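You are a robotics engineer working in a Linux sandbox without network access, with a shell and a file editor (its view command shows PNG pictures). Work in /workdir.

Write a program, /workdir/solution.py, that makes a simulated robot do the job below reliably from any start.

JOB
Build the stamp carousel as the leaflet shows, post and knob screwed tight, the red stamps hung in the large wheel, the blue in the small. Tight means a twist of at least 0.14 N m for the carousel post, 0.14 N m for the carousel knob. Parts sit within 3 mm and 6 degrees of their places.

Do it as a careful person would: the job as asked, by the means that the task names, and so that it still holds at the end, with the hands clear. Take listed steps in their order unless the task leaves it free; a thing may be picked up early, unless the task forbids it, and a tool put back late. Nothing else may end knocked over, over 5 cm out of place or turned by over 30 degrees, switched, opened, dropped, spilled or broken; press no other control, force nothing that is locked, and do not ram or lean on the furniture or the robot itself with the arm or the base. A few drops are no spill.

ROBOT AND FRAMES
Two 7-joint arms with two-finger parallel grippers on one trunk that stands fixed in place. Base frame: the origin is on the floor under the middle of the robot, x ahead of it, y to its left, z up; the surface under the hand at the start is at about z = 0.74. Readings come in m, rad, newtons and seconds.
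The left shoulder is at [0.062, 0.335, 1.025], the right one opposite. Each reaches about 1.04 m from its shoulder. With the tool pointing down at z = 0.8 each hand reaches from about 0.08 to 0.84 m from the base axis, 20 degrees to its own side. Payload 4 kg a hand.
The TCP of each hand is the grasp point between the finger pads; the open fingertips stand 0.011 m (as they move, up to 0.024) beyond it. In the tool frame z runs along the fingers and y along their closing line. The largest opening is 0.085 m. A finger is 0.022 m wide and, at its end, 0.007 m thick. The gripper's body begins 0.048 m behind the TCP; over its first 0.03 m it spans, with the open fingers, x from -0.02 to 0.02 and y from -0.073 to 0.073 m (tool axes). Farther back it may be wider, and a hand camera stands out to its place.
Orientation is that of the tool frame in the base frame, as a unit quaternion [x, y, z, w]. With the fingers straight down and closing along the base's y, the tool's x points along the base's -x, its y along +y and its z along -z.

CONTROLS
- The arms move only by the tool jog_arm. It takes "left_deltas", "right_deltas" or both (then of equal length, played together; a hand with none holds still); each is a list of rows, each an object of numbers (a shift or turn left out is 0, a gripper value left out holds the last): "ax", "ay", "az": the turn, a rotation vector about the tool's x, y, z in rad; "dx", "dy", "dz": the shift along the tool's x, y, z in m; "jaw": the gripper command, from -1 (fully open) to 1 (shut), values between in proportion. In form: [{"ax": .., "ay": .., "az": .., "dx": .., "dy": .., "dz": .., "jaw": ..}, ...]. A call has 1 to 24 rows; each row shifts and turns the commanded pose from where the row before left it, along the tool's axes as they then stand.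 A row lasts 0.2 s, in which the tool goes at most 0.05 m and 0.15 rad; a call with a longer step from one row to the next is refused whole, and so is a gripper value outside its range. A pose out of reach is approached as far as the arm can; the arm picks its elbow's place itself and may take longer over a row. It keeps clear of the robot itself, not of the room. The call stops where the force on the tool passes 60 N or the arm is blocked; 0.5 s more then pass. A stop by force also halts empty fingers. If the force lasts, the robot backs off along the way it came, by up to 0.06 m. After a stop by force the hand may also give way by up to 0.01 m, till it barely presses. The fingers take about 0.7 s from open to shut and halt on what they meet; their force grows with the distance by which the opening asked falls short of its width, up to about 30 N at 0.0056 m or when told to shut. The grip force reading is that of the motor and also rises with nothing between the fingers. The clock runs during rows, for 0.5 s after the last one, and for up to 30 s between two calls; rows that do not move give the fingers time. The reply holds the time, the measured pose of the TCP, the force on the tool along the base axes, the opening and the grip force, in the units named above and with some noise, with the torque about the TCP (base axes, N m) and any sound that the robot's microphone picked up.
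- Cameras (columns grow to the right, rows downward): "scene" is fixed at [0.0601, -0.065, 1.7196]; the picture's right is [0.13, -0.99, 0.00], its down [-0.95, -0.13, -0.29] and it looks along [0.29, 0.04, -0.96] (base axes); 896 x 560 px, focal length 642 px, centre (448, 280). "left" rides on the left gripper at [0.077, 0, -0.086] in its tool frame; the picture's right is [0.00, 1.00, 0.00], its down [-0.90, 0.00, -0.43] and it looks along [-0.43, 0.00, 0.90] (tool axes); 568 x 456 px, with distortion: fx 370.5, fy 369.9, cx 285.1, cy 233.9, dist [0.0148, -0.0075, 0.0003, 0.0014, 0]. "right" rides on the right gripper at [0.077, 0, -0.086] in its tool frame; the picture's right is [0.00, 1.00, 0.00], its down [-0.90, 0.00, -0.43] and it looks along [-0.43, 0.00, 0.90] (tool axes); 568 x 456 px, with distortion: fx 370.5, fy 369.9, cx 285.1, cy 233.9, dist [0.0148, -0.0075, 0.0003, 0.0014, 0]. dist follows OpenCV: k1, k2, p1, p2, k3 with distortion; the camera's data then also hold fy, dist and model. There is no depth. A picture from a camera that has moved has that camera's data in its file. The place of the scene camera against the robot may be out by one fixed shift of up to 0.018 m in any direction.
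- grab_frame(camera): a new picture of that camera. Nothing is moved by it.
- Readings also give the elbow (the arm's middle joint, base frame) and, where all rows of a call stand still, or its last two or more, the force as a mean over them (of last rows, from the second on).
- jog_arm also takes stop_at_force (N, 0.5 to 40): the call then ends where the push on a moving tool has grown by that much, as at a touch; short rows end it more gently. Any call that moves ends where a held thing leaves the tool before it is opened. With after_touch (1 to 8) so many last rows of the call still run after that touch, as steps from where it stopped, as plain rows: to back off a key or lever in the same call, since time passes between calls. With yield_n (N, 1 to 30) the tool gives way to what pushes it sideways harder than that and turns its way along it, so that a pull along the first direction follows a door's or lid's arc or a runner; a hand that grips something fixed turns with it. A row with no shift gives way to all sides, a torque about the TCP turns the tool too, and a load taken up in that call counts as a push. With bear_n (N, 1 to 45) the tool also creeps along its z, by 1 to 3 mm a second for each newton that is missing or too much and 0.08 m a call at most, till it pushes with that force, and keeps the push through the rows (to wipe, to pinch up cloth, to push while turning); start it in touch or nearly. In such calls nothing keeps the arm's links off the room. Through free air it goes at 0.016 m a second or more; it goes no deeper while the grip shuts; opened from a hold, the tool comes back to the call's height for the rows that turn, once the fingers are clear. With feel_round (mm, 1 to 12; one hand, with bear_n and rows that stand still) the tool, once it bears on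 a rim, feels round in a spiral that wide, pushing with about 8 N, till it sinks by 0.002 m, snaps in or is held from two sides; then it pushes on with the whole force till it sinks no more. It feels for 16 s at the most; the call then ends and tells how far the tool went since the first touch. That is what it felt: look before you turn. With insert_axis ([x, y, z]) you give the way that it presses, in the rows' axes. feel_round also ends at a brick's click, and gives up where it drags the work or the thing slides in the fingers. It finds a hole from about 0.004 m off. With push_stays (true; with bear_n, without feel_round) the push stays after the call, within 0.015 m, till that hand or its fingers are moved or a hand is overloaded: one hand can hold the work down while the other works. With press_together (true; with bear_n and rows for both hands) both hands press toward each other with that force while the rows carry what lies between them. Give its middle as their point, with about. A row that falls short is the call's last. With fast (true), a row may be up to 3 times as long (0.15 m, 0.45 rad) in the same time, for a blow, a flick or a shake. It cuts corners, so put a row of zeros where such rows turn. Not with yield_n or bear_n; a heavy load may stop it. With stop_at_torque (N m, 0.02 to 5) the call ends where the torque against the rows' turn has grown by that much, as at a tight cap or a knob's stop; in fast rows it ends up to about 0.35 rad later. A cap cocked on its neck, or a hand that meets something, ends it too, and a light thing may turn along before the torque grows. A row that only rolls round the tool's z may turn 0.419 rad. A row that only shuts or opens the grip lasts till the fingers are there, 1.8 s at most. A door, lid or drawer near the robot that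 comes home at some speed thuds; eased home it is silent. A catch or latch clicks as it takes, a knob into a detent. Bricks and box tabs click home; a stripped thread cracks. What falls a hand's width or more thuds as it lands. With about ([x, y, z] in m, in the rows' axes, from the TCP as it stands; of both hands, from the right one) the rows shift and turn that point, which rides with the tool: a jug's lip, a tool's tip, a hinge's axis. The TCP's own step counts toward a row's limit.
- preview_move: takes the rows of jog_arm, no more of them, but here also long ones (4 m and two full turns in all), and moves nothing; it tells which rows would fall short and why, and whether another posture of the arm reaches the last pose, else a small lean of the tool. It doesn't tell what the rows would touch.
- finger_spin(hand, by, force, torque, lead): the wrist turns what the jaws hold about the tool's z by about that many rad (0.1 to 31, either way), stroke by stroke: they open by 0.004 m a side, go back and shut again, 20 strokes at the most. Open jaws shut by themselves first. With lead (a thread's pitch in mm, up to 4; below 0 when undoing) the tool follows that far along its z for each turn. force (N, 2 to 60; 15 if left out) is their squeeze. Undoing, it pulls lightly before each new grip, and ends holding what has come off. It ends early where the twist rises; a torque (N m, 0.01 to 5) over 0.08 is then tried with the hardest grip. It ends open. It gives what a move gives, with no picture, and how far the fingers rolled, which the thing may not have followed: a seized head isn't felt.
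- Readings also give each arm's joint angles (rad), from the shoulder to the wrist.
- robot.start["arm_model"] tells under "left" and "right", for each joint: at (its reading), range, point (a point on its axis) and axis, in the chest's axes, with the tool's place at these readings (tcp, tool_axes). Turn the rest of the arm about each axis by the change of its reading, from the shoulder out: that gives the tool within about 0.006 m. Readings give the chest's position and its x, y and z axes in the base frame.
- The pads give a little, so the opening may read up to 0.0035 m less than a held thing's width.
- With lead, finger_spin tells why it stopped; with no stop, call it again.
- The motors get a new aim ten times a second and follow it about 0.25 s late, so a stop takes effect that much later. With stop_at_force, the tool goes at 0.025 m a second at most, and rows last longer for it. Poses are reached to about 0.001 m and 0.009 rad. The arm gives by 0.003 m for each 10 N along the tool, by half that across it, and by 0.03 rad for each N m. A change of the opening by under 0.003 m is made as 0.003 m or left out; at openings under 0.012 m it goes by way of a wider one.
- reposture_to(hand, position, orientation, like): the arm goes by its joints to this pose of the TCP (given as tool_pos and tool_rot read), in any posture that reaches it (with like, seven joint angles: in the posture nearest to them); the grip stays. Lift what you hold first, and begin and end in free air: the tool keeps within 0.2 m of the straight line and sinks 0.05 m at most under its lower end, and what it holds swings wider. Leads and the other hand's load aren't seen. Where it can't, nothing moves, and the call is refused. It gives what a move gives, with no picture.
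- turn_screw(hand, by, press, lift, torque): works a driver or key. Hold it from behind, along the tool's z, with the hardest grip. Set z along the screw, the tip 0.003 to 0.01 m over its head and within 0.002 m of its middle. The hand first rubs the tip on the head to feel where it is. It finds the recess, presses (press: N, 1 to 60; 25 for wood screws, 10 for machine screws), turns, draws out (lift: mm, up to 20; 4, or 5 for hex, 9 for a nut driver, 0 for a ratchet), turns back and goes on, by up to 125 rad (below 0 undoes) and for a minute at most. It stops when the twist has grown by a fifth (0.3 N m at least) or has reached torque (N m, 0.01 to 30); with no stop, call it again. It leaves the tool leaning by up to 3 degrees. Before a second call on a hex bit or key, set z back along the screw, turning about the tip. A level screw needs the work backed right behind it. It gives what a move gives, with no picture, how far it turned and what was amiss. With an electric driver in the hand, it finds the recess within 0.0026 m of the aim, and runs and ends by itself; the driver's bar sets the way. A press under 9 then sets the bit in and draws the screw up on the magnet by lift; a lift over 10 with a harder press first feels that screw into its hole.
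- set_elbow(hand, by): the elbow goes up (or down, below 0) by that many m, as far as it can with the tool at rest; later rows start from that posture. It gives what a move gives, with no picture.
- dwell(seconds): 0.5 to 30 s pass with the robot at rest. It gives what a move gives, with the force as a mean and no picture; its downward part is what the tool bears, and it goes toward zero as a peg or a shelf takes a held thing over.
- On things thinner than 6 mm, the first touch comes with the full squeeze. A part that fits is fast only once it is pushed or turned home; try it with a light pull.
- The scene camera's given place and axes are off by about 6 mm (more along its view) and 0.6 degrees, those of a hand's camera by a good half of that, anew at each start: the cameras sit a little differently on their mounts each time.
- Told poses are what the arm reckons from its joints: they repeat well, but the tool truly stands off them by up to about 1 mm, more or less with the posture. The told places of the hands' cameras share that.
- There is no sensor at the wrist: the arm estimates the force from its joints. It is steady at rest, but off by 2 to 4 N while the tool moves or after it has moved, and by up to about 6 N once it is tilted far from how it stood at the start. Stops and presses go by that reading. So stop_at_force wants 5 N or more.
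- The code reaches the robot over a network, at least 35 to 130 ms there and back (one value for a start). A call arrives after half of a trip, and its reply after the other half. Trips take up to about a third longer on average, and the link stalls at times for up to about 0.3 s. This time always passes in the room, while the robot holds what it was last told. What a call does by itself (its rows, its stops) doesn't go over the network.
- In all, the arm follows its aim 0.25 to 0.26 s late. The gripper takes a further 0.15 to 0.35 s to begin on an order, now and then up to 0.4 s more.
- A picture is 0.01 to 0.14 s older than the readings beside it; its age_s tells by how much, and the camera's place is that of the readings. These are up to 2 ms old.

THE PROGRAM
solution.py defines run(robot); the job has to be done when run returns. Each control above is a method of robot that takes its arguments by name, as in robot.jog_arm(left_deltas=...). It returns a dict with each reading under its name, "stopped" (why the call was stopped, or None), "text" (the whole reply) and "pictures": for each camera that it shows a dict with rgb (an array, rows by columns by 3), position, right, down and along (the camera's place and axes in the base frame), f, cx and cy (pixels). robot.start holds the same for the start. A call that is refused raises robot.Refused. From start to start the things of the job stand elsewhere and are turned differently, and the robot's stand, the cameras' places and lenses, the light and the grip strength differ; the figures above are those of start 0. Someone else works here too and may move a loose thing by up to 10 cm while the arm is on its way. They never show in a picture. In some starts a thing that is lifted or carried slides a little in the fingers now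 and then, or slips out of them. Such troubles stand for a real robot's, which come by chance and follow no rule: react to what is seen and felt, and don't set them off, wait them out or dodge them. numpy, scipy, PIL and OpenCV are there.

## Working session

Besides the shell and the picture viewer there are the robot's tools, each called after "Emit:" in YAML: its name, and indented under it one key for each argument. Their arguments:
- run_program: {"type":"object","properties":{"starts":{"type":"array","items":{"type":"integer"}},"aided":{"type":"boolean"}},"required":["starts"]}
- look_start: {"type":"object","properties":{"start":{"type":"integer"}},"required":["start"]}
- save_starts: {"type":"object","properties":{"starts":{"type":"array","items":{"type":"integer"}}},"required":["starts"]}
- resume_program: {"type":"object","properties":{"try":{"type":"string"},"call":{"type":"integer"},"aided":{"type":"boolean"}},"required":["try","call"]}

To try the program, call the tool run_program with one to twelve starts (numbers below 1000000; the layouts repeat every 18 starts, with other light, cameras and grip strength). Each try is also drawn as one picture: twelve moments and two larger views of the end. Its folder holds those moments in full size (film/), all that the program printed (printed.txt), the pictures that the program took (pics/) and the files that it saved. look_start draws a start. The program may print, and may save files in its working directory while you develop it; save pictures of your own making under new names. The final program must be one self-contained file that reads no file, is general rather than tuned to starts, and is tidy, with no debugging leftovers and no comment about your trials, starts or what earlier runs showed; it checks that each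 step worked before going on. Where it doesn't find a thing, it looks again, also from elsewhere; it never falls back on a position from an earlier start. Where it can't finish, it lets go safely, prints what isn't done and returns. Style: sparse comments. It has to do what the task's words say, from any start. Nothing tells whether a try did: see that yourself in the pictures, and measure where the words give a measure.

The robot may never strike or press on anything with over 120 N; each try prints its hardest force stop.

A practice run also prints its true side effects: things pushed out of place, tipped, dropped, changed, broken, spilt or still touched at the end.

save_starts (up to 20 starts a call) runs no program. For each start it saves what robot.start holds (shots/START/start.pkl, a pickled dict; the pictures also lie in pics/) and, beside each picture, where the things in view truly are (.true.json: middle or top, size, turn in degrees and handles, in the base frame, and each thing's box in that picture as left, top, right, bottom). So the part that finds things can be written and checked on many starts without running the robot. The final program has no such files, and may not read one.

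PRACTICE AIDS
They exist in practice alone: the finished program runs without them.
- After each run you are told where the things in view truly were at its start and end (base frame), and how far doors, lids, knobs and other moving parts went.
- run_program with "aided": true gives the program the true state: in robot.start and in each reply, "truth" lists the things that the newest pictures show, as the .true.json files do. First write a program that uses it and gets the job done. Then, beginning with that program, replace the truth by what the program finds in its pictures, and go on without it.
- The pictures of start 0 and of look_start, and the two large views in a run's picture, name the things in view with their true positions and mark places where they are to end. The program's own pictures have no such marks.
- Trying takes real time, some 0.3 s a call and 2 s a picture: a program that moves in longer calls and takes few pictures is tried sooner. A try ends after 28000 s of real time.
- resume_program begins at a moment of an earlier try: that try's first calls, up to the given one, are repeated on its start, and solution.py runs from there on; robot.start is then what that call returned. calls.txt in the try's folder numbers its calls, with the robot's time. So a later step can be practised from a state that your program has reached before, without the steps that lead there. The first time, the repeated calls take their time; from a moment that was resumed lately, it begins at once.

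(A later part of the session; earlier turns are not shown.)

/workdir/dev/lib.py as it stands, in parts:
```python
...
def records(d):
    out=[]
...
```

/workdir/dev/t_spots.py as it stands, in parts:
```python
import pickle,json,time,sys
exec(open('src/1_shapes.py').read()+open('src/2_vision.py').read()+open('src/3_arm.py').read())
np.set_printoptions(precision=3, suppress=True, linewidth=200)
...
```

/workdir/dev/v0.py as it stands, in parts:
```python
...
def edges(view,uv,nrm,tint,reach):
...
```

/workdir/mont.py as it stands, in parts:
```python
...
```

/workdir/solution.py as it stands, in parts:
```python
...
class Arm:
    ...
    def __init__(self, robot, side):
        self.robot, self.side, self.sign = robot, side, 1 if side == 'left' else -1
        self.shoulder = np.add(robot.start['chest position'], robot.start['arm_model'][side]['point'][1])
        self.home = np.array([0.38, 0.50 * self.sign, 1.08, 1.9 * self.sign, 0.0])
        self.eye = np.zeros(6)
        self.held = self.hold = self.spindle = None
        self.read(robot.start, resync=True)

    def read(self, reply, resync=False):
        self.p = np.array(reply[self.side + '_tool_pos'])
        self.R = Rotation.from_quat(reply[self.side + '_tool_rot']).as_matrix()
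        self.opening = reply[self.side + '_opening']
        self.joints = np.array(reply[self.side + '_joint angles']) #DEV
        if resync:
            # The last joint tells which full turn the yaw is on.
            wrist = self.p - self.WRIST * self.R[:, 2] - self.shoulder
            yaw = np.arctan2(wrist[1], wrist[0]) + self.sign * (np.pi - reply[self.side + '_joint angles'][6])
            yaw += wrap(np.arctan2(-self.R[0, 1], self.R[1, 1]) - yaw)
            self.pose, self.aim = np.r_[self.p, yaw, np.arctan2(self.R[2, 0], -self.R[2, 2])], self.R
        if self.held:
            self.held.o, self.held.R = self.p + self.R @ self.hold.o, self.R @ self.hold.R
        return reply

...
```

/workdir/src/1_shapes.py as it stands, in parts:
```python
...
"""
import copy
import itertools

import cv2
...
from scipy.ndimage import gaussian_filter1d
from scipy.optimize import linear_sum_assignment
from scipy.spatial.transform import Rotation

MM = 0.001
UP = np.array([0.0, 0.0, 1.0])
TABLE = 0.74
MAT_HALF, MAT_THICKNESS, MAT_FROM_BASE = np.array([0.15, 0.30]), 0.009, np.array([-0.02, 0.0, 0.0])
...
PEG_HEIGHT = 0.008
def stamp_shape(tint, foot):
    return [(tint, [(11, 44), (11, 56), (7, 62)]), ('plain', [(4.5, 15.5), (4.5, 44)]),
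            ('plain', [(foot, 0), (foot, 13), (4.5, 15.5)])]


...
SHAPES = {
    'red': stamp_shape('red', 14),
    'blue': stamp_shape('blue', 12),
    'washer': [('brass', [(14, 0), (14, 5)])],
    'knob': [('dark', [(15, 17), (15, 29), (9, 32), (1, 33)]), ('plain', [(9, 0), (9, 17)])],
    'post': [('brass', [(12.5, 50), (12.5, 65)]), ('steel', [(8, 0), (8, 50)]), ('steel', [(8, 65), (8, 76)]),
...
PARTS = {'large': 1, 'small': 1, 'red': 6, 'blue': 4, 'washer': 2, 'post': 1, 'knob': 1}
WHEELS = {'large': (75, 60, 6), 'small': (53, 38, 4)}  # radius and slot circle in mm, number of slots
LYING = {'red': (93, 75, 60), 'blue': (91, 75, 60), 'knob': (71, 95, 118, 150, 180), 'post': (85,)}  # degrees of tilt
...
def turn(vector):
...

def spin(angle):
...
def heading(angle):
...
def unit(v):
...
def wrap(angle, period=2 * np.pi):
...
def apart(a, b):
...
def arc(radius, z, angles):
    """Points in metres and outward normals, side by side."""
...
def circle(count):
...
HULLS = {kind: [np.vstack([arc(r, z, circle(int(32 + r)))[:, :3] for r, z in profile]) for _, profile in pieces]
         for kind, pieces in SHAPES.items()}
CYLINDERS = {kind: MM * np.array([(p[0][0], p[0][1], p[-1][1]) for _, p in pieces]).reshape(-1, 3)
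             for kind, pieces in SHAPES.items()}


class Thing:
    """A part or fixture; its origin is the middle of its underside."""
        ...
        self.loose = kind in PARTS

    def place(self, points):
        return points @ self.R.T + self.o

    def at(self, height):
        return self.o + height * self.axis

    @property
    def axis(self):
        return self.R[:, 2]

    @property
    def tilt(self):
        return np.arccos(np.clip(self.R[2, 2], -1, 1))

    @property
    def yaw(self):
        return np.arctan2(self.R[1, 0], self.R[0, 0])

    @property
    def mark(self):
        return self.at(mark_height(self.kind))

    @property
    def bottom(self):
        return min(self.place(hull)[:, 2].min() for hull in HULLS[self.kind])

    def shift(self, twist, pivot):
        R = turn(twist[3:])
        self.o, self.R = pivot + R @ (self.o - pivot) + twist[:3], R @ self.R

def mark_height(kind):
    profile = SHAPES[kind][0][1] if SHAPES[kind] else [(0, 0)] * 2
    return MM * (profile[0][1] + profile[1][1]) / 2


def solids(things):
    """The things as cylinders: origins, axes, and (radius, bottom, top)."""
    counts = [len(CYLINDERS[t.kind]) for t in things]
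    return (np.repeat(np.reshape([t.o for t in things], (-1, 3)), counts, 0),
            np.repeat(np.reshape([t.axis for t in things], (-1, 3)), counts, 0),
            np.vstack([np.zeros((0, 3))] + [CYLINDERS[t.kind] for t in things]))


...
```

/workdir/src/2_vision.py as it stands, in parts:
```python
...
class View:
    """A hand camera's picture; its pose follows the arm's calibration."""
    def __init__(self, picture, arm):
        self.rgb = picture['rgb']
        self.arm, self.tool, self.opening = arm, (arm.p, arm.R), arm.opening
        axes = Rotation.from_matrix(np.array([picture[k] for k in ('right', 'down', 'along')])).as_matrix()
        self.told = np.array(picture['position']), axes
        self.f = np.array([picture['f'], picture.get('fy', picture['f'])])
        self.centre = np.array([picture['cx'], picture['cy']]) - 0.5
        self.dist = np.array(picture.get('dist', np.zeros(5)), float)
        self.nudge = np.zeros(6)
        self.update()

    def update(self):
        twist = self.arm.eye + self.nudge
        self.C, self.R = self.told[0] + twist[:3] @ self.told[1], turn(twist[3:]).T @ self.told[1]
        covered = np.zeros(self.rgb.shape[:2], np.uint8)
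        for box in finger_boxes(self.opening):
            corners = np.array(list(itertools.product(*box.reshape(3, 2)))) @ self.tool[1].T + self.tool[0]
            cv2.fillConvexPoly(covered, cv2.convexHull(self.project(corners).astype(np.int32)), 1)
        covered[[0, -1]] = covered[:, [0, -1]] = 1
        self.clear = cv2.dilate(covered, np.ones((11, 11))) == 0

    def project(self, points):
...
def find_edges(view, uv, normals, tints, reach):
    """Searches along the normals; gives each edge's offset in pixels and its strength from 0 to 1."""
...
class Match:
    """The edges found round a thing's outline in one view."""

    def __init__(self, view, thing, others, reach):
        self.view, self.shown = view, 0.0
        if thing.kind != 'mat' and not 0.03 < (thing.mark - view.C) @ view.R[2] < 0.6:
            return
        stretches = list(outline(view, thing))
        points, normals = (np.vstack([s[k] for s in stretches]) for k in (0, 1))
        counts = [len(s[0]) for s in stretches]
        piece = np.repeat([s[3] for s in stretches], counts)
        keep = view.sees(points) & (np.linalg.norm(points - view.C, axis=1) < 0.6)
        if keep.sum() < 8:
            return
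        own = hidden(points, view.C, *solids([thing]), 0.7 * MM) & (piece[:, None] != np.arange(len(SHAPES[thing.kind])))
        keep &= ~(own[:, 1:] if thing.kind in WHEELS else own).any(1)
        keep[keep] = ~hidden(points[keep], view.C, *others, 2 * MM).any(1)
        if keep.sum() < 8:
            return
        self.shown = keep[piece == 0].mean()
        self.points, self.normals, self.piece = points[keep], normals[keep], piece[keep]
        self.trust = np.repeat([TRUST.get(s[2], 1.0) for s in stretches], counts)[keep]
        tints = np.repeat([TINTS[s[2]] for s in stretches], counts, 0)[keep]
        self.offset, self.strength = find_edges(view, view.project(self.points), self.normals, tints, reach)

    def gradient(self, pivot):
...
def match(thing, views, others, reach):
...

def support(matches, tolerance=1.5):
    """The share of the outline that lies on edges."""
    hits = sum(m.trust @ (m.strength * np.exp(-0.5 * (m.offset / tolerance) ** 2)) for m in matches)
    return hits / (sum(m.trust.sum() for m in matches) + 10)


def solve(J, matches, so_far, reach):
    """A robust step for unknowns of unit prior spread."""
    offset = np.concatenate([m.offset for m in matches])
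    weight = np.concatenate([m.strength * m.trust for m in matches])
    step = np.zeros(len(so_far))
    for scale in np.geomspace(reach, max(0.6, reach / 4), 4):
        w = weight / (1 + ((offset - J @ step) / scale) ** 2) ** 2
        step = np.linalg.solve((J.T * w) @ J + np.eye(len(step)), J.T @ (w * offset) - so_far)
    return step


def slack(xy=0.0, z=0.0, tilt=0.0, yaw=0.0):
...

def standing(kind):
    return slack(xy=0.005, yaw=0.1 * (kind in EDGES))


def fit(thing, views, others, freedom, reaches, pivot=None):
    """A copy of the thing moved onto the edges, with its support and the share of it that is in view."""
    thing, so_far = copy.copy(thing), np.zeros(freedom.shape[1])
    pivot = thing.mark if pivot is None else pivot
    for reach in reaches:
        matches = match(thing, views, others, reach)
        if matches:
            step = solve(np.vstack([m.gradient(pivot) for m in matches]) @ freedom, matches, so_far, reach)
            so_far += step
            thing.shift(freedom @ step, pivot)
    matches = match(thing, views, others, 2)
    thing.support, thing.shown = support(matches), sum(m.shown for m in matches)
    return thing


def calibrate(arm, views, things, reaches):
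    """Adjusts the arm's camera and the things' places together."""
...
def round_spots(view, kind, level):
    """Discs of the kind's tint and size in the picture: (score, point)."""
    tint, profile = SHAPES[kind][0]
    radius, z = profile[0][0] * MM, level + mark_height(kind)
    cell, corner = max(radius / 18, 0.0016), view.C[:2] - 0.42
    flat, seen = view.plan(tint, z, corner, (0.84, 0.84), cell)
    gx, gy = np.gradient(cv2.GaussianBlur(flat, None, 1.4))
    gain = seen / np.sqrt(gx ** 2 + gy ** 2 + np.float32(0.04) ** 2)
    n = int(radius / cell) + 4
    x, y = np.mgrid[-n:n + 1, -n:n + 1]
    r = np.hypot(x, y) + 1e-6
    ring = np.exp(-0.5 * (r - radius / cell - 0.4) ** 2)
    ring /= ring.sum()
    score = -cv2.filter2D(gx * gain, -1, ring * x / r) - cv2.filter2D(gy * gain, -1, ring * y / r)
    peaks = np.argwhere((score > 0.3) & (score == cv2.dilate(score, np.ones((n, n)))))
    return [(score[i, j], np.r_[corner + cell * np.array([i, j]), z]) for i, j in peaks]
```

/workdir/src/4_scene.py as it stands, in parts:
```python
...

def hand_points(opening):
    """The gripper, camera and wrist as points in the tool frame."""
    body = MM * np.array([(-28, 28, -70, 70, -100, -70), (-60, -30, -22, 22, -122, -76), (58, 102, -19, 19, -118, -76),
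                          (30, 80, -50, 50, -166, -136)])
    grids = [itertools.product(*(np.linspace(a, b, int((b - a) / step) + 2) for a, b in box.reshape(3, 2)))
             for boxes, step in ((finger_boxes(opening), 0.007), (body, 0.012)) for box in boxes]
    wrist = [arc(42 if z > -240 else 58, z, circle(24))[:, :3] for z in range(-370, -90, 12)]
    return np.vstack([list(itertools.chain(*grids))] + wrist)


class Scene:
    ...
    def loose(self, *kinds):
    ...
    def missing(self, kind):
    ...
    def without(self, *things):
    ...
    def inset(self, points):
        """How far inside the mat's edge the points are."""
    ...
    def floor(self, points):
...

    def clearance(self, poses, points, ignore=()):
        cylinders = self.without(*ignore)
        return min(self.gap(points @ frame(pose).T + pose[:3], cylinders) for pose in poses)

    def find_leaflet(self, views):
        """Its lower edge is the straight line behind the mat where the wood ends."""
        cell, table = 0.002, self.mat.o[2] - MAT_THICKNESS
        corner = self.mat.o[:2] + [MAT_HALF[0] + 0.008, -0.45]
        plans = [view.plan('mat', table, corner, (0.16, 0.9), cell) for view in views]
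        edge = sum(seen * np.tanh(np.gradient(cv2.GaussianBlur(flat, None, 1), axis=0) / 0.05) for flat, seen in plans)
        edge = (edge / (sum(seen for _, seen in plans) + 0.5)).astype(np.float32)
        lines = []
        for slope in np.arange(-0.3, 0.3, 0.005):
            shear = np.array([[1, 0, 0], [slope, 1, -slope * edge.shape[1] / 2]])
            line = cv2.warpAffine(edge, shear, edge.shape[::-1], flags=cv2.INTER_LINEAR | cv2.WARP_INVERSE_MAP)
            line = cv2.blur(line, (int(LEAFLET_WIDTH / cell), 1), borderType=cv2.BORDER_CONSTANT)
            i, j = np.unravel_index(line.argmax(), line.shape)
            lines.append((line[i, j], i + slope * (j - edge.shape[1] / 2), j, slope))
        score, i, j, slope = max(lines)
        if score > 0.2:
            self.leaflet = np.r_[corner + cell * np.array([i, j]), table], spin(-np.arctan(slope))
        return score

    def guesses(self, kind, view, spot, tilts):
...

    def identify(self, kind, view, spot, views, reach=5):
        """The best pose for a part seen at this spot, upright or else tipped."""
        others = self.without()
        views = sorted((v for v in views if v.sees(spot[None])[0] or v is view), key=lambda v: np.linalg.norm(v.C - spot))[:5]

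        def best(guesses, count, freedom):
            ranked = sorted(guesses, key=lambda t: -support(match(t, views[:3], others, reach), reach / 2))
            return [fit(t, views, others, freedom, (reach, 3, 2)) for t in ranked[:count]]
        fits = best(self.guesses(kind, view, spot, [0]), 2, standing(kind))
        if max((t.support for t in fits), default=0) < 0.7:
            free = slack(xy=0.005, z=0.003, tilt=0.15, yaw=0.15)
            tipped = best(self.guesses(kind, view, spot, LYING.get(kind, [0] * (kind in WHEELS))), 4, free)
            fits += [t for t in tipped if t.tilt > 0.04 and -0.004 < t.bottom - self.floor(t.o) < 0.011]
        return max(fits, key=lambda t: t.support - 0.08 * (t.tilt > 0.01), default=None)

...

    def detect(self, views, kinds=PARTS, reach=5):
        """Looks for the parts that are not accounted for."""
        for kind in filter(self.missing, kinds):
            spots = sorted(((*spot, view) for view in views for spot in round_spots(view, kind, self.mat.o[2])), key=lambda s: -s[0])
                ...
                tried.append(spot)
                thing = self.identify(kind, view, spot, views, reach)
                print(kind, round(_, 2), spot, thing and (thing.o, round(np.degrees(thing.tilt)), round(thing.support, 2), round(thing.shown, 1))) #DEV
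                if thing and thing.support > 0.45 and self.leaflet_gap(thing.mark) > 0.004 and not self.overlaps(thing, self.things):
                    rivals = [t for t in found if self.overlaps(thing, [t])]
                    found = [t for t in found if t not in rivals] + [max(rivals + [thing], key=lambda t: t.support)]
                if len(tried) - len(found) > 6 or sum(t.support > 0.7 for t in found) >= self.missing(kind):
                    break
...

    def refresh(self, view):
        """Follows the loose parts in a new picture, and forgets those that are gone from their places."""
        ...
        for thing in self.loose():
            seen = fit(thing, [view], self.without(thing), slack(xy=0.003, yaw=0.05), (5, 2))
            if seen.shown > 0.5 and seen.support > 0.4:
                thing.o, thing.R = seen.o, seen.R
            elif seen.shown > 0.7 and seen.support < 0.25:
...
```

View /workdir/view/a.png

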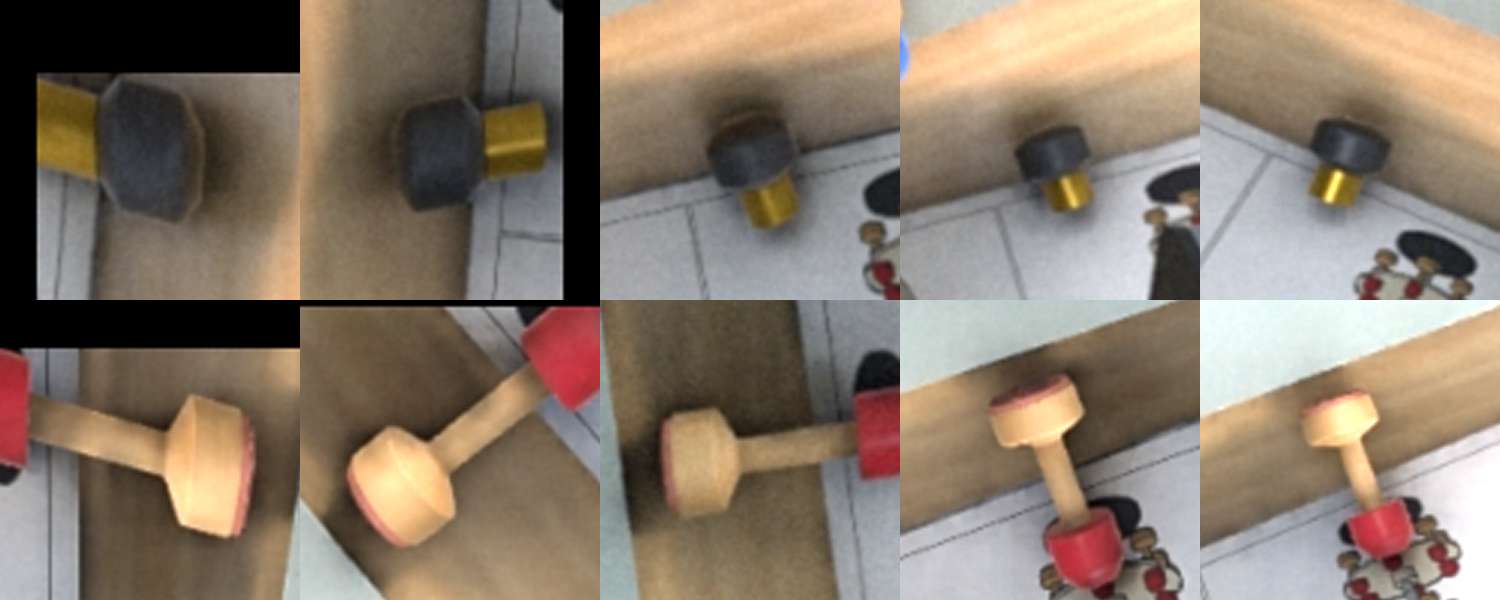

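```bash
cd /workdir; python - <<'E'
s=open('src/1_shapes.py').read()
s=s.replace("from scipy.optimize import linear_sum_assignment\n","")
s=s.replace("""('plain', [(4.5, 15.5), (4.5, 44)]),
            ('plain', [(foot, 0), (foot, 13), (4.5, 15.5)])]""","""('plain', [(4.5, 17), (4.5, 44)]),
            ('plain', [(foot - 1, 0), (foot, 2.5), (foot, 13), (4.5, 17)])]""")
s=s.replace("[('dark', [(15, 17), (15, 29), (9, 32), (1, 33)]), ('plain', [(9, 0), (9, 17)])]","[('dark', [(10, 16), (15, 19), (15, 29), (9, 33)]), ('brass', [(8, 0), (8, 16)])]")
s=s.replace("np.array([(p[0][0], p[0][1], p[-1][1]) for _, p in pieces])","np.array([(max(p)[0], p[0][1], p[-1][1]) for _, p in pieces])")
s=s.replace("""             for kind, pieces in SHAPES.items()}


class Thing""","""             for kind, pieces in SHAPES.items()}
MARKS = {kind: MM * np.mean([z for r, z in pieces[0][1] if r == max(pieces[0][1])[0]]) if pieces else 0.0
         for kind, pieces in SHAPES.items()}


class Thing""")
s=s.replace("self.at(mark_height(self.kind))","self.at(MARKS[self.kind])")
i=s.index("def mark_height"); j=s.index("def solids"); s=s[:i]+s[j:]
s=s.replace('''    @property
    def bottom(self):
        return min(self.place(hull)[:, 2].min() for hull in HULLS[self.kind])
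''','''    @property
    def points(self):
        return self.place(np.vstack(HULLS[self.kind]))

    @property
    def bottom(self):
        return self.points[:, 2].min()

    @property
    def radius(self):
        return CYLINDERS[self.kind][:, 0].max()

    def seen_from(self, p, R):
        return Thing(self.kind, (self.o - p) @ R, R.T @ self.R)
''')
open('src/1_shapes.py','w').write(s)

s=open('src/2_vision.py').read()
s=s.replace("self.arm, self.tool, self.opening = arm, (arm.p, arm.R), arm.opening","self.arm, self.tool, self.opening = arm, (arm.p - arm.bias, arm.R), arm.opening")
s=s.replace("""        self.C, self.R = self.told[0] + twist[:3] @ self.told[1], turn(twist[3:]).T @ self.told[1]
""","""        self.C, self.R = self.told[0] + self.arm.bias + twist[:3] @ self.told[1], turn(twist[3:]).T @ self.told[1]
""")
s=s.replace("@ self.tool[1].T + self.tool[0]\n","@ self.tool[1].T + self.tool[0] + self.arm.bias\n")
s=s.replace("""        self.offset, self.strength = find_edges(view, view.project(self.points), self.normals, tints, reach)
""","""        self.reach = max(2, round(reach * MM * view.f[0] / np.linalg.norm(self.points - view.C, axis=1).mean()))
        self.offset, self.strength = find_edges(view, view.project(self.points), self.normals, tints, self.reach)
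""")
s=s.replace('''"""The edges found round a thing's outline in one view."""''','''"""The edges found within reach (mm) of a thing's outline in one view."""''')
s=s.replace('''def support(matches, tolerance=1.5):
    """The share of the outline that lies on edges."""
    hits = sum(m.trust @ (m.strength * np.exp(-0.5 * (m.offset / tolerance) ** 2)) for m in matches)''','''def support(matches):
    """The share of the outline that lies on edges."""
    hits = sum(m.trust @ (m.strength * np.exp(-(m.offset / m.reach) ** 2)) for m in matches)''')
s=s.replace("def solve(J, matches, so_far, reach):","def solve(J, matches, so_far):")
s=s.replace("""    step = np.zeros(len(so_far))
    for scale in np.geomspace(reach, max(0.6, reach / 4), 4):
        w = weight / (1 + ((offset - J @ step) / scale) ** 2) ** 2
""","""    reach = np.concatenate([np.full(len(m.offset), m.reach) for m in matches])
    step = np.zeros(len(so_far))
    for share in (1, 0.65, 0.45, 0.3):
        w = weight / (1 + ((offset - J @ step) / (share * reach)) ** 2) ** 2
""")
s=s.replace("matches, so_far, reach)","matches, so_far)")
s=s.replace("matches = match(thing, views, others, 2)","matches = match(thing, views, others, 1.2)")
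s=s.replace("""    tint, profile = SHAPES[kind][0]
    radius, z = profile[0][0] * MM, level + mark_height(kind)
""","""    tint, radius, z = SHAPES[kind][0][0], CYLINDERS[kind][0, 0], level + MARKS[kind]
""")
open('src/2_vision.py','w').write(s)

s=open('src/3_arm.py').read()
s=s.replace("self.eye = np.zeros(6)\n        self.held = self.hold = self.spindle = None","self.eye, self.bias = np.zeros(6), np.zeros(3)\n        self.held = self.hold = self.width = None")
s=s.replace("self.p = np.array(reply[self.side + '_tool_pos'])","self.p = reply[self.side + '_tool_pos'] + self.bias")
s=s.replace("""        if self.held:
            self.held.o,""","""        if self.held and self.opening < self.width - 0.008:
            self.held = None
        if self.held:
            self.held.o,""")
open('src/3_arm.py','w').write(s)
E
cat > src/3_arm.py <<'E'


# ---------------------------------------------------------------- arms

class Mishap(Exception):
    """A step went wrong and may be tried again."""


def frame(pose):
    """Tool axes. At yaw 0 the camera is on the robot's side; a positive tilt lifts it."""
    return spin(pose[3]) @ turn([0, np.pi + pose[4], 0])


def pose_at(point, in_tool, yaw, tilt):
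    """The pose that brings a point of the tool frame to a point of the room."""
    return np.r_[point - frame([0, 0, 0, yaw, tilt]) @ in_tool, yaw, tilt]


def raised(pose, by):
    return pose + [0, 0, by, 0, 0]


def between(start, path, stride, swing):
    for goal in path:
        gap = goal - start
        count = int(np.ceil(max(np.linalg.norm(gap[:3]) / stride, np.hypot(*gap[3:]) / swing, 1)))
        yield from np.linspace(start, goal, count + 1)[1:]
        start = goal


def jaw(opening):
    return float(np.clip(1 - opening / 0.0425, -1, 1))


class Arm:
    WRIST, REACH = 0.31, 0.715

    def __init__(self, robot, side):
        self.robot, self.side, self.sign = robot, side, 1 if side == 'left' else -1
        self.shoulder = np.add(robot.start['chest position'], robot.start['arm_model'][side]['point'][1])
        self.home = np.array([0.38, 0.50 * self.sign, 1.08, 1.9 * self.sign, 0.0])
        self.eye, self.bias = np.zeros(6), np.zeros(3)  # errors of the camera's mount and of the arm's own reckoning
        self.held = self.hold = None  # the part in the fingers, and its pose in the tool frame
        self.read(robot.start, resync=True)

    def read(self, reply, resync=False):
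        self.p = reply[self.side + '_tool_pos'] + self.bias
        self.R = Rotation.from_quat(reply[self.side + '_tool_rot']).as_matrix()
        self.opening = reply[self.side + '_opening']
        self.reply = reply #DEV
        if reply.get('stopped'): print('      stopped:', reply['stopped'], self.p, reply[self.side + '_force']) #DEV
        if resync:
            # The last joint tells which full turn the yaw is on.
            wrist = self.p - self.WRIST * self.R[:, 2] - self.shoulder
            yaw = np.arctan2(wrist[1], wrist[0]) + self.sign * (np.pi - reply[self.side + '_joint angles'][6])
            yaw += wrap(np.arctan2(-self.R[0, 1], self.R[1, 1]) - yaw)
            self.pose, self.aim = np.r_[self.p, yaw, np.arctan2(self.R[2, 0], -self.R[2, 2])], self.R
        if self.held:
            self.take(self.held, self.hold)
        return reply

    def take(self, thing, hold):
        self.held, self.hold = thing, hold
        thing.o, thing.R = self.p + self.R @ hold.o, self.R @ hold.R

    def offset(self, shift):
        self.bias, self.p, self.pose = self.bias + shift, self.p + shift, self.pose + np.r_[shift, 0, 0]

    def rows(self, poses):
        p, R, rows = self.pose[:3], self.aim, []
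        for pose in poses:
            step = np.r_[(pose[:3] - p) @ R, Rotation.from_matrix(R.T @ frame(pose)).as_rotvec()]
            rows.append(dict(zip(('dx', 'dy', 'dz', 'ax', 'ay', 'az'), map(float, step))))
            p, R = pose[:3], frame(pose)
        return rows

    def send(self, rows, **options):
        return self.robot.jog_arm(**{self.side + '_deltas': rows}, **options)

    def jog(self, poses, opening=None, **options):
        """Plays the poses; tells whether the hand got to the last."""
        rows = self.rows(poses)
        if opening is not None:
            rows[0]['jaw'] = jaw(opening)
        reply = self.read(self.send(rows, **options))
        self.pose, self.aim = poses[-1], frame(poses[-1])
        if reply['stopped'] or np.linalg.norm(self.p - self.pose[:3]) > 0.005 or np.abs(self.R - self.aim).max() > 0.04:
            print('      short', self.side, poses[-1], self.p, reply[self.side + '_joint angles']) #DEV
            self.read(dict(reply, stopped=None), resync=True)
            return False
        return True

    def move(self, *path, stride=0.045, opening=None, **options):
        poses = [pose for a, b in zip((self.pose, *path), path) for pose in (*between(a, [b], stride, 0.135), b)]
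        return all(self.jog(poses[i:i + 24], opening, **options) for i in range(0, len(poses), 24))

    def creep(self, *path, stride=0.005):
        return self.move(*path, stride=stride, stop_at_force=8)

    def can(self, *path):
        rows = self.rows(between(self.pose, path, 0.5, 1.2))
        try:
            return 'every row is in reach' in self.robot.preview_move(**{self.side + '_deltas': rows})
        except self.robot.Refused:
            return False

    def wrist(self, pose):
        return pose[:3] + self.WRIST * (np.cos(pose[4]) * UP + np.sin(pose[4]) * heading(pose[3])) - self.shoulder

    def stretch(self, pose):
        return abs(np.linalg.norm(self.wrist(pose)) - 0.485) / (self.REACH - 0.485)

    def strain(self, pose):
        """A rough measure of how hard the pose is to reach; above 1 it is not worth trying."""
        x, y, _ = self.wrist(pose)
        return max(self.stretch(pose), abs(self.sign * (pose[3] - np.arctan2(y, x)) - 3.0) / 2.9)

    def yaws(self, yaw, period):
        """The yaws in the wrist's range that equal the given one but for whole periods."""
        return yaw % period + period * np.arange(-int(7 / period) - 1, int(7 / period) + 1)

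    def drawn_in(self, pose):
        """The pose, brought toward the shoulder as far as reaching it needs."""
        wrist = self.wrist(pose)
        excess = np.hypot(*wrist[:2]) - np.sqrt(self.REACH ** 2 - wrist[2] ** 2)
        return pose - np.r_[max(excess, 0) * unit(wrist[:2]), 0, 0, 0]

    def settle(self, pose):
        """Gets to the pose in spite of the joints' friction, by coming down on it anew."""
        self.move(pose, stride=0.01)
        for _ in range(5):
            if apart(self.p, pose) < 0.4 * MM:
                break
            aim = self.pose + 0.7 * np.r_[pose[:2] - self.p[:2], 0, 0, 0]
            self.jog([raised(aim, 0.005), raised(aim, 0.005), aim])

    def grip(self, opening):
        self.read(self.send([{'jaw': jaw(opening)}]))

    def look(self):
        return View(self.robot.grab_frame(camera=self.side)['pictures'][self.side], self)
E
python - <<'E'
s=open('/workdir/src/4_scene.py').read()
s=s.replace("def hand_points(opening):","@functools.lru_cache\ndef hand_points(opening):")
s=s.replace('''    def clearance(self, poses, points, ignore=()):
        cylinders = self.without(*ignore)
        return min(self.gap(points @ frame(pose).T + pose[:3], cylinders) for pose in poses)
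''','''    def gaps(self, poses, opening, hold=None, ignore=()):
        """The clearance of a hand and what it holds, pose by pose."""
        points, cylinders = hand_points(round(opening, 3)), self.without(*ignore)
        points = points if hold is None else np.vstack([points, hold.points])
        return (self.gap(points @ frame(pose).T + pose[:3], cylinders) for pose in poses)
''')
s=s.replace("-support(match(t, views[:3], others, reach), reach / 2))","-support(match(t, views[:3], others, 3)))")
s=s.replace("def identify(self, kind, view, spot, views, reach=5):","def identify(self, kind, view, spot, views):").replace("(reach, 3, 2)) for t in ranked","(5, 3, 1.5)) for t in ranked")
s=s.replace("def detect(self, views, kinds=PARTS, reach=5):","def detect(self, views):").replace("filter(self.missing, kinds)","filter(self.missing, PARTS)").replace("spot, views, reach)","spot, views)")
s=s.replace("default=0) < 0.7:","default=0) < 0.6:").replace("t.support > 0.7 for t in found","t.support > 0.6 for t in found")
s=s.replace("            free = slack(xy=0.005, z=0.003, tilt=0.15, yaw=0.15)\n","").replace("4, free)","4, TIPPED)")
s=s.replace("slack(xy=0.003, yaw=0.05), (5, 2))","slack(xy=0.003, yaw=0.05), (5, 3, 1.5))")
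s=s.replace("        return score\n","")
s=s.replace("""                print(kind, round(_, 2), spot, thing and (thing.o, round(np.degrees(thing.tilt)), round(thing.support, 2), round(thing.shown, 1))) #DEV
""","""                log('   try', kind, round(_, 2), spot, thing and (thing.o, round(np.degrees(thing.tilt)), round(float(thing.support), 2), round(float(thing.shown), 1))) #DEV
""")
s=s.replace("""            if seen.shown > 0.5 and seen.support > 0.4:
""","""            if seen.shown > 0.5 and (seen.support < 0.5 or apart(seen.o, thing.o) > 0.003): log('   refresh', thing.kind, thing.o, (seen.o - thing.o) * 1000, round(seen.support, 2), round(seen.shown, 2)) #DEV
            if seen.shown > 0.5 and seen.support > 0.4:
""")
open('/workdir/src/4_scene.py','w').write(s)
s=open('/workdir/src/1_shapes.py').read()
s=s.replace("import copy\n","import copy\nimport functools\n")
s=s.replace("MM = 0.001\n","log = lambda *a: None #DEV\nMM = 0.001\n")
open('/workdir/src/1_shapes.py','w').write(s)
s=open('/workdir/src/2_vision.py').read()
s=s.replace("def standing(kind):","TIPPED = slack(xy=0.005, z=0.003, tilt=0.15, yaw=0.15)\n\n\ndef standing(kind):")
open('/workdir/src/2_vision.py','w').write(s)
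E
cat > src/5_job.py <<'E'


# ---------------------------------------------------------------- handling

class Unfinished(Exception):
    """The job cannot be carried on."""


# Where the fingertips come on the upright part, and its width there (mm).
GRIPS = {'washer': (-3, 28), 'large': (7, 30), 'small': (7, 30), 'red': (46, 22), 'blue': (46, 22), 'post': (49, 25), 'knob': (17, 30)}
TIP, PLAY = 0.024, 0.012  # the gripping fingertips beyond the TCP; what the fingers open by
KEEP_CLEAR = 0.102  # round the spindle, for the large wheel and the stamps on their way into it
# Survey poses of the left hand, from the base: three over the table, three over the spindle.
SURVEY = np.array([(-0.05, 0.25, 1.06, 1.4, 0), (-0.17, 0.14, 1.06, 0.6, 0), (0.02, 0.08, 1.06, 0.4, 0),
                   (0, 0, 0.95, 0.4, 0), (0, 0, 0.99, 2.4, 0), (0, 0, 0.97, 4.4, 0)])


def lean(hold):
    """The tool's tilt at which the held part is upright."""
    return np.arctan2(hold.axis[0], -hold.axis[2])


class Hands:
    """Looks for parts, picks them up and sets them down."""

    def __init__(self, robot):
        self.robot, self.scene = robot, None
        self.arms = [Arm(robot, 'left'), Arm(robot, 'right')]
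        self.arm = self.arms[0]

    def other(self, arm):
        return self.arms[arm is self.arms[0]]

    def route(self, arm, goal, opening=None):
        """The lowest clear way up, across and down, or None."""
        def gaps(poses):
            return self.scene.gaps(poses, opening or arm.opening, arm.held and arm.hold, [arm.held])
        margin = min(0.015, *(0.8 * gap for gap in gaps([arm.pose, goal])))
        for z in np.arange(max(arm.pose[2], goal[2]), 1.15, 0.025):
            path = [arm.drawn_in(raised(pose, z - pose[2])) for pose in (arm.pose, goal)] + [goal]
            path = [b for a, b in zip([arm.pose] + path, path) if np.abs(a - b).max() > 1e-6] or [goal]
            if all(gap >= margin for gap in gaps(between(arm.pose, path, 0.015, 0.15))):
                return path
        return None

    def use(self, arm):
        """Gets the other hand out of the way."""
        self.arm = arm
        self.park(self.other(arm))

    def park(self, arm):
        if np.abs(arm.pose - arm.home).max() > 0.02:
            up = arm.drawn_in(raised(arm.pose, max(0.0, 1.05 - arm.pose[2])))
            arm.move(*((self.scene and self.route(arm, arm.home)) or [up, arm.home]))

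    def travel(self, arm, goal, then=(), opening=None):
        """Goes to the goal if it can go on from there as given; tells whether it went."""
        self.use(arm)
        path = self.route(arm, goal, opening)
        if not path or not arm.can(*path, *then):
            log('   no way', arm.side, goal, bool(path)) #DEV
            return False
        if not arm.move(*path, opening=opening):
            raise Mishap('the %s hand was stopped on its way' % arm.side)
        return True

    def views_from(self, arm, poses):
        return [arm.look() for pose in poses if self.travel(arm, arm.drawn_in(pose), opening=0.085)]

    def survey_poses(self, arm):
        return np.r_[self.scene.base.o[:2], 0, 0, 0] + SURVEY * [1, arm.sign, 1, arm.sign, 1]

    def find_base(self):
        for arm, x, y in ((arm, x, y) for x, y in ((0.38, 0.05), (0.30, 0.25), (0.50, 0.20)) for arm in self.arms):
            self.use(arm)
            arm.move(np.array([x, y * arm.sign, 1.10, 0.3 * arm.sign, 0]))
            view, level = arm.look(), TABLE + MAT_THICKNESS
            spots = sorted(round_spots(view, 'base', level), key=lambda s: -s[0])[:4]
            fits = [fit(Thing('base', np.r_[p[:2], level]), [view], solids([]), standing('base'), (8, 4, 2)) for _, p in spots]
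            best = max(fits, key=lambda t: t.support, default=None)
            log('base', [(t.o, round(t.support, 2)) for t in fits]) #DEV
            if best and best.support > 0.35:
                return best
        raise Unfinished('the carousel base was not found')

    def survey(self):
        scene = self.scene = Scene(self.find_base())
        views, places = {}, {}
        for arm in self.arms:
            views[arm] = self.views_from(arm, self.survey_poses(arm))
            calibrate(arm, views[arm], [scene.base, scene.mat], (12, 8, 5, 3, 2))
            places[arm] = scene.base.o
        for arm in self.arms:
            arm.offset(scene.base.o - places[arm])
            for view in views[arm]:
                view.update()
        every = [view for arm in self.arms for view in views[arm]]
        scene.find_leaflet(every)
        scene.detect(every)
        for arm in self.arms:
            calibrate(arm, views[arm], [scene.mat] + scene.things, (3, 2, 1.5))
            log('eye', arm.side, arm.eye * 1000, 'bias', arm.bias * 1000, 'base', scene.base.o) #DEV
        for thing in scene.loose('washer', 'post'):
            if thing.tilt < 0.1 and (thing.kind == 'post' or thing.o[2] > scene.floor(thing.o) + PEG_HEIGHT / 2):
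                scene.things.append(Thing('cup' if thing.kind == 'post' else 'peg', np.r_[thing.o[:2], scene.floor(thing.o)]))
        for t in scene.loose(): log('  ', t.kind, t.o, round(np.degrees(t.tilt)), round(t.support, 2)) #DEV
        self.search()

    def views_round(self, point, height, spread):
        """Pictures of a place from three sides."""
        arm = min(self.arms, key=lambda a: np.linalg.norm(point - a.shoulder) - 0.15 * (a is self.arm))
        yaw = np.arctan2(*(point - arm.shoulder)[1::-1]) + arm.sign * 1.0
        poses = [np.r_[(point + spread * heading(yaw + a))[:2], height, yaw, 0] for a in (np.pi, 1.6, -1.6)]
        for pose in poses:
            while min(self.scene.gaps([arm.drawn_in(pose)], 0.085)) < 0.02 and pose[2] < 1.12:
                pose[2] += 0.02
        return self.views_from(arm, poses)

    def search(self, near=None):
        """Looks for missing parts, first round the place where one was lost and then all over the table."""
        rounds = [] if near is None else [lambda: self.views_round(near, 1.02, 0.07)]
        rounds += [lambda a=arm: self.views_from(a, self.survey_poses(a)) for arm in (self.arm, self.other(self.arm))]
        views = []
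        for pictures in rounds:
            if not any(map(self.scene.missing, PARTS)):
                break
            log('search', [k for k in PARTS if self.scene.missing(k)], near) #DEV
            for view in pictures():
                self.scene.refresh(view)
                views.append(view)
            self.scene.detect(views)

    def inspect(self, thing):
        """Measures a tipped part anew, close up."""
        views = self.views_round(thing.mark, 0.88, 0.05)
        self.scene.things.remove(thing)
        self.scene.detect(views)
        found = min(self.scene.loose(thing.kind), key=lambda t: apart(t.mark, thing.mark), default=None)
        if found is None or apart(found.mark, thing.mark) > 0.02:
            raise Mishap('a %s part is not where it was' % thing.kind, thing.mark)
        log('inspected', found.kind, found.o, found.axis, np.degrees(found.tilt), found.support) #DEV
        return found

    def grasps(self, arm, thing, tilts):
        """Yields the reachable ways to take the part: pose and width."""
        tips, width = MM * np.array(GRIPS[thing.kind])
        if thing.tilt < 0.25:
            places, yaws = [(tips + 0.007, width)], arm.yaws(0, np.pi / 12)
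        else:
            places, yaws = [(MARKS[thing.kind], width)], arm.yaws(np.arctan2(thing.axis[1], thing.axis[0]), np.pi)
            places += [(0.008, 2 * thing.radius)] * (thing.kind in ('red', 'blue'))
        for (height, width), yaw, tilt in itertools.product(places, yaws, tilts):
            pose = pose_at(thing.at(height), [-0.006 * np.sin(tilt), 0, TIP - 0.007], yaw, tilt)
            lowest = pose[2] - TIP * np.cos(tilt) - 0.011 * abs(np.sin(tilt))
            pose = raised(pose, max(0.0, self.scene.floor(thing.at(height)) + 0.0012 - lowest))
            if arm.strain(pose) < 1:
                yield pose, width

    def room(self, pose, opening, hold=None, ignore=()):
        """The clearance on the way straight down to the pose."""
        return min(self.scene.gaps((raised(pose, h) for h in (0, 0.015, 0.03, 0.05, 0.07, 0.1)), opening, hold, ignore))

    def pick(self, thing, options):
        """Takes the part by the first of the options (arm, pose, width) that has room; returns the arm or None."""
        options = [(self.room(pose, width + PLAY, ignore=[thing]), arm, pose, width) for arm, pose, width in options]
        options = sorted((o for o in options if o[0] > 0.002), key=lambda o: -min(o[0], 0.008) // 0.002)
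        for room, arm, pose, width in options[:12]:
            hover = raised(pose, max(0.035, thing.points[:, 2].max() + 0.015 - pose[2] + TIP))
            if self.travel(arm, hover, then=[pose, raised(pose, 0.08)], opening=width + PLAY):
                log('pick', thing.kind, arm.side, pose, 'room', round(room, 4)) #DEV
                self.close_on(arm, thing, pose, width)
                return arm
        return None

    def sight(self, arm, thing, leeway):
        """Checks in a new picture that the part is still there; returns how far it has shifted."""
        before, view = thing.mark, arm.look()
        gone = self.scene.refresh(view)
        seen = fit(thing, [view], self.scene.without(thing), slack(xy=0.002, yaw=0.05), (2, 1.2))
        log('   sight', (seen.mark - before) * 1000, round(seen.support, 2), round(seen.shown, 2)) #DEV
        if seen.support < 0.3 and thing not in gone:
            self.scene.things.remove(thing)
        if seen.support < 0.3 or gone or apart(seen.mark, before) > leeway:
            raise Mishap('things have moved near a %s part' % thing.kind, (gone or [thing])[0].mark)
        thing.o, thing.R = seen.o, seen.R
        return np.r_[seen.mark - before, 0, 0]

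    def close_on(self, arm, thing, pose, width):
        pose = pose + self.sight(arm, thing, 0.007)
        if not arm.creep(raised(pose, arm.pose[2] - pose[2]), pose):
            raise Mishap('the fingers met something on the way down', thing.mark)
        self.sight(arm, thing, 0.003)
        hold = thing.seen_from(arm.p, arm.R)
        hold.o[1] -= hold.mark[1]
        arm.grip(0)
        log('   grip', arm.opening, hold.o * 1000) #DEV
        if abs(arm.opening - width) > 0.004:
            arm.grip(width + PLAY)
            raise Mishap('the %s part was not gripped' % thing.kind, thing.mark)
        arm.take(thing, hold)
        if not arm.move(raised(pose, 0.02), stride=0.01) or not arm.move(arm.drawn_in(raised(pose, 0.08)), stride=0.02):
            raise Mishap('the %s part could not be lifted' % thing.kind)

    def check_hold(self, arm, view):
        """Measures how the part sits in the fingers now."""
        thing, (x, y, z), still = arm.held, arm.R.T, np.zeros(3)
        freedom = np.array([np.r_[0.0007 * x, still], np.r_[0.0007 * y, still], np.r_[0.003 * UP, still],
                            np.r_[still, 0.05 * y], np.r_[still, 0.03 * thing.axis * (thing.kind in WHEELS)]]).T
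        seen = fit(thing, [view], self.scene.without(thing), freedom, (5, 3, 1.5, 1), pivot=arm.p + (TIP - 0.007) * z)
        hold = seen.seen_from(arm.p, arm.R)
        log('   hold', (hold.o - arm.hold.o) * 1000, round(lean(hold) - lean(arm.hold), 3), round(seen.support, 2), round(seen.shown, 2)) #DEV
        if seen.support > 0.3:
            arm.take(thing, hold)

    def release(self, arm):
        """Opens the fingers and lifts them clear of the part."""
        thing, arm.held = arm.held, None
        arm.grip(arm.opening + PLAY - 0.002)
        arm.move(raised(arm.pose, max(0.04, thing.points[:, 2].max() + 0.02 - arm.pose[2] + TIP)), stride=0.015)

    def landings(self, arm, hold, tilt, taker):
        """Yields poses with room that put the part down on the mat at that tool tilt, the handiest first."""
        scene, options = self.scene, []
        model = Thing(hold.kind, frame([0, 0, 0, 0, tilt]) @ hold.o, frame([0, 0, 0, 0, tilt]) @ hold.R)
        middle = (model.points.min(0) + model.points.max(0)) / 2
        size, height = np.hypot(*(model.points - middle)[:, :2].T).max(), middle[2] - model.bottom
        cylinders = scene.without(arm.held)
        for cell in itertools.product(np.arange(-0.12, 0.13, 0.03), np.arange(-0.27, 0.28, 0.03), [0]):
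            spot = scene.mat.place(np.array(cell))
            if scene.inset(spot) < size + 0.012 or apart(spot, scene.base.o) < KEEP_CLEAR + size + 0.015:
                continue
            free = scene.gap(spot + arc(size / MM + 10, 10, circle(24))[:, :3], cylinders)
            awkward = taker.stretch(np.r_[spot + 0.08 * UP, 0, 0])
            if free < 0.01 or awkward > 0.9 or scene.gap(spot[None] + 0.005 * UP, cylinders) < 0.01:
                continue
            for yaw in arm.yaws(0, np.pi / 6):
                pose = pose_at(spot + height * UP, middle @ frame([0, 0, 0, 0, tilt]), yaw, tilt)
                if arm.strain(pose) < 0.9:
                    options.append((2 * apart(pose, arm.pose) + 0.15 * abs(yaw - arm.pose[3]) + arm.strain(pose) ** 2
                                    + awkward ** 2 - 30 * free, pose))
        for _, pose in sorted(options, key=lambda o: o[0])[:400]:
            again = [pose_at(pose[:3] + frame(pose) @ hold.mark, [0, 0, TIP - 0.007], pose[3], 0.8 * np.sign(model.axis[0]))]
            if (self.room(pose, 0.04, hold, [arm.held]) > 0.01
                    and (model.tilt < 0.25 or (arm.strain(again[0]) < 0.9 and self.room(raised(again[0], 0.005), 0.04, ignore=[arm.held]) > 0.01))):
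                yield pose

    def tilts_to_rest(self, hold):
        """The tool tilts that stand the held part up, or else lay it on its side."""
        sides = [lean(hold) + k * np.radians(LYING[hold.kind][0]) for k in (-1, 1) if hold.kind in LYING]
        return [tilt for tilt in [lean(hold)] + sorted(wrap(np.array(sides)), key=abs) if abs(tilt) < 1.0]

    def set_down(self, arm, taker=None):
        """Puts the held part on a free spot that the taker reaches, upright if it can be."""
        thing = arm.held
        for tilt in self.tilts_to_rest(arm.hold):
            for pose in itertools.islice(self.landings(arm, arm.hold, tilt, taker or arm), 15):
                if self.travel(arm, raised(pose, 0.03), then=[pose]):
                    spot, upright = thing.o - 0.03 * UP, thing.tilt < 0.25
                    self.check_hold(arm, arm.look())
                    if upright:
                        arm.move(pose_at(spot + 0.03 * UP, arm.hold.o, pose[3], np.clip(lean(arm.hold), tilt - 0.2, tilt + 0.2)))
                    drop = thing.bottom - self.scene.floor(thing.o) - 0.0003
                    drop = min(drop, arm.p[2] - TIP * np.cos(tilt) - 0.011 * abs(np.sin(tilt)) - self.scene.floor(thing.o) - 0.001)
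                    arm.creep(raised(arm.pose, 0.004 - drop))
                    arm.creep(raised(arm.pose, -0.004), stride=0.0015)
                    log('set down', thing.kind, arm.side, arm.pose, thing.o, np.degrees(thing.tilt)) #DEV
                    self.release(arm)
                    if upright:
                        thing.o, thing.R = np.r_[thing.o[:2], self.scene.floor(thing.o)], spin(thing.yaw)
                    self.sight(arm, thing, 0.01)
                    return
        raise Mishap('there is no free spot for the %s part' % thing.kind)

    def shift(self, thing, taker=None):
        """Moves a part to a free spot, turning it upright or at least so that it can be next time."""
        thing = self.inspect(thing) if thing.tilt > 0.25 else thing
        options = []
        for arm in self.arms:
            for pose, width in self.grasps(arm, thing, np.arange(-5, 6) * 0.2 if thing.tilt > 0.25 else (0, 0.3, -0.3, 0.6, -0.6)):
                hold = thing.seen_from(pose[:3], frame(pose))
                rests = self.tilts_to_rest(hold)
                by_mark = np.linalg.norm(hold.mark - [0, 0, TIP]) < 0.02 or thing.tilt < 0.25
                if rests and (by_mark or rests[0] != lean(hold)):
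                    cost = 2 * max(abs(pose[4]), abs(rests[0])) + 3 * (rests[0] != lean(hold)) + arm.strain(pose) ** 2
                    options.append((cost + 0.1 * abs(pose[3] - arm.pose[3]) + 0.3 * (arm is not self.arm), arm, pose, width))
        options = [o[1:] for o in sorted(options, key=lambda o: o[0])]
        for first in range(0, len(options), 12):
            arm = self.pick(thing, options[first:first + 12])
            if arm:
                return self.set_down(arm, taker)
        raise Mishap('no hand can get at the %s part' % thing.kind, thing.mark)

    def fetch(self, arm, thing, yaw):
        """Takes an upright part from straight above, or else makes that possible; tells whether it is held."""
        if thing.tilt < 0.25:
            options = sorted(self.grasps(arm, thing, [0]),
                             key=lambda o: abs(o[0][3] - yaw) + abs(o[0][3] - arm.pose[3]) + 3 * arm.strain(o[0]) ** 2)
            if self.pick(thing, [(arm, *option) for option in options]):
                return True
        self.shift(thing, arm)
        return False
E
cat > src/6_build.py <<'E'


# ---------------------------------------------------------------- the carousel

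# The leaflet's steps: a part, and the heights over the mat (mm) of its seat and of the spindle's tip, or a wheel to fill.
STEPS = [('washer', 80, 120), ('large', 85, 120), ('red', 'large'), ('post', 108, 120),
         ('washer', 184, 222), ('small', 189, 222), ('blue', 'small'), ('knob', 211, 222)]
NAMES = {'washer': 'washer', 'large': 'large wheel', 'small': 'small wheel', 'red': 'red stamps', 'blue': 'blue stamps',
         'post': 'post', 'knob': 'knob'}
HANG = 0.039  # of a stamp's underside below its wheel's
PITCH, TWIST = 1.25, 0.2  # mm a turn, N m


class Builder(Hands):
    def __init__(self, robot):
        super().__init__(robot)
        self.stack, self.hung = [], {}

    def wheel(self, kind):
        return next(t for t in self.stack if t.kind == kind)

    def slot(self, wheel, k):
        """Its direction, and the place of the stamp that hangs in it."""
        _, pitch, slots = WHEELS[wheel.kind]
        angle = wheel.yaw + 2 * np.pi * k / slots
        return angle, wheel.o + pitch * MM * heading(angle) - HANG * UP

    def follow_wheel(self, wheel, view):
        period = 2 * np.pi / WHEELS[wheel.kind][2]
        others = self.scene.without(wheel)
        fits = [fit(Thing(wheel.kind, wheel.o, spin(wheel.yaw + a)), [view], others, slack(xy=0.002, yaw=0.1), (4, 2, 1.2))
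                for a in period * np.array([0, -1, 1, -2, 2, -3, 3]) / 8]
        seen = max(fits, key=lambda t: t.support + 0.01 * (t is fits[0]))
        log('   wheel', (seen.o - wheel.o) * 1000, round(np.degrees(seen.yaw), 1), round(seen.support, 2), round(seen.shown, 2)) #DEV
        if seen.support > 0.4:
            wheel.o, wheel.R = seen.o, seen.R
            for (owner, k), stamp in self.hung.items():
                stamp.o = self.slot(owner, k)[1]
        return seen.support > 0.4

    def spindle(self, view):
        """Where this hand sees the spindle, going by the highest part on it that shows well."""
        for thing in [t for t in self.stack[::-1] if t.kind != 'washer'] + [self.scene.base]:
            if thing.kind in WHEELS:
                if self.follow_wheel(thing, view):
                    return thing.o[:2]
            else:
                seen = fit(thing, [view], self.scene.without(thing), slack(xy=0.002), (4, 2, 1.2))
                log('   spindle', thing.kind, (seen.o - self.scene.base.o) * 1000, round(seen.support, 2), round(seen.shown, 2)) #DEV
                if seen.support > 0.4 and seen.shown > 0.3:
                    return seen.o[:2]
        return self.scene.base.o[:2]

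    def clear_ground(self):
        """Moves one part that stands too near the spindle; tells whether there was one."""
        near = [t for t in self.scene.loose() if t.kind != 'large'
                and np.hypot(*(t.points - self.scene.base.o)[:, :2].T).min() < KEEP_CLEAR]
        if near:
            self.shift(near[0])
        return bool(near)

    def available(self, kind):
        if not self.scene.loose(kind):
            self.search()
        if not self.scene.loose(kind):
            raise Unfinished('a part for the %s cannot be found' % NAMES[kind])
        return self.scene.loose(kind)

    def handiness(self, arm, thing):
        """Lower is better; over 1 the arm cannot take the part where it is."""
        stretch = arm.stretch(np.r_[thing.mark + 0.02 * UP, 0, 0])
        return 2.0 if stretch > 0.98 else 0.6 * stretch + 0.3 * (arm is not self.arm)

    def mount(self, kind, seat, tip):
        """Makes one attempt to put a part on the spindle; tells whether it is on."""
        scene = self.scene
        seat, tip = scene.mat.o[2] + seat * MM, scene.mat.o[2] + tip * MM
        above = np.r_[scene.base.o[:2], tip + 0.06, 0, 0]
        arm, thing = min(itertools.product(self.arms, self.available(kind)),
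                         key=lambda o: self.handiness(*o) + 3 * (o[0].stretch(above) > 0.98) + (o[1].tilt > 0.25))
        easy = np.arctan2(*(scene.base.o - arm.shoulder)[1::-1]) + arm.sign * (2.6 if kind in ('post', 'knob') else 1.6)
        axis = None
        if kind in WHEELS and self.travel(arm, above + [0, 0, 0, easy, 0]):
            axis = self.spindle(arm.look())  # the wheel will hide it
        if not self.fetch(arm, thing, easy):
            return False

        def over(xy, z, yaw):
            return pose_at(np.r_[xy, z], arm.hold.o, yaw, lean(arm.hold))
        # A wheel goes on with two slots along the mat, as the leaflet shows it.
        yaws = (arm.yaws(arm.pose[3] + scene.mat.yaw + np.pi / 2 - thing.yaw, 2 * np.pi / WHEELS[kind][2]) if kind in WHEELS
                else arm.yaws(easy, 0.5))
        for yaw in sorted(yaws, key=lambda a: abs(a - easy))[:5]:
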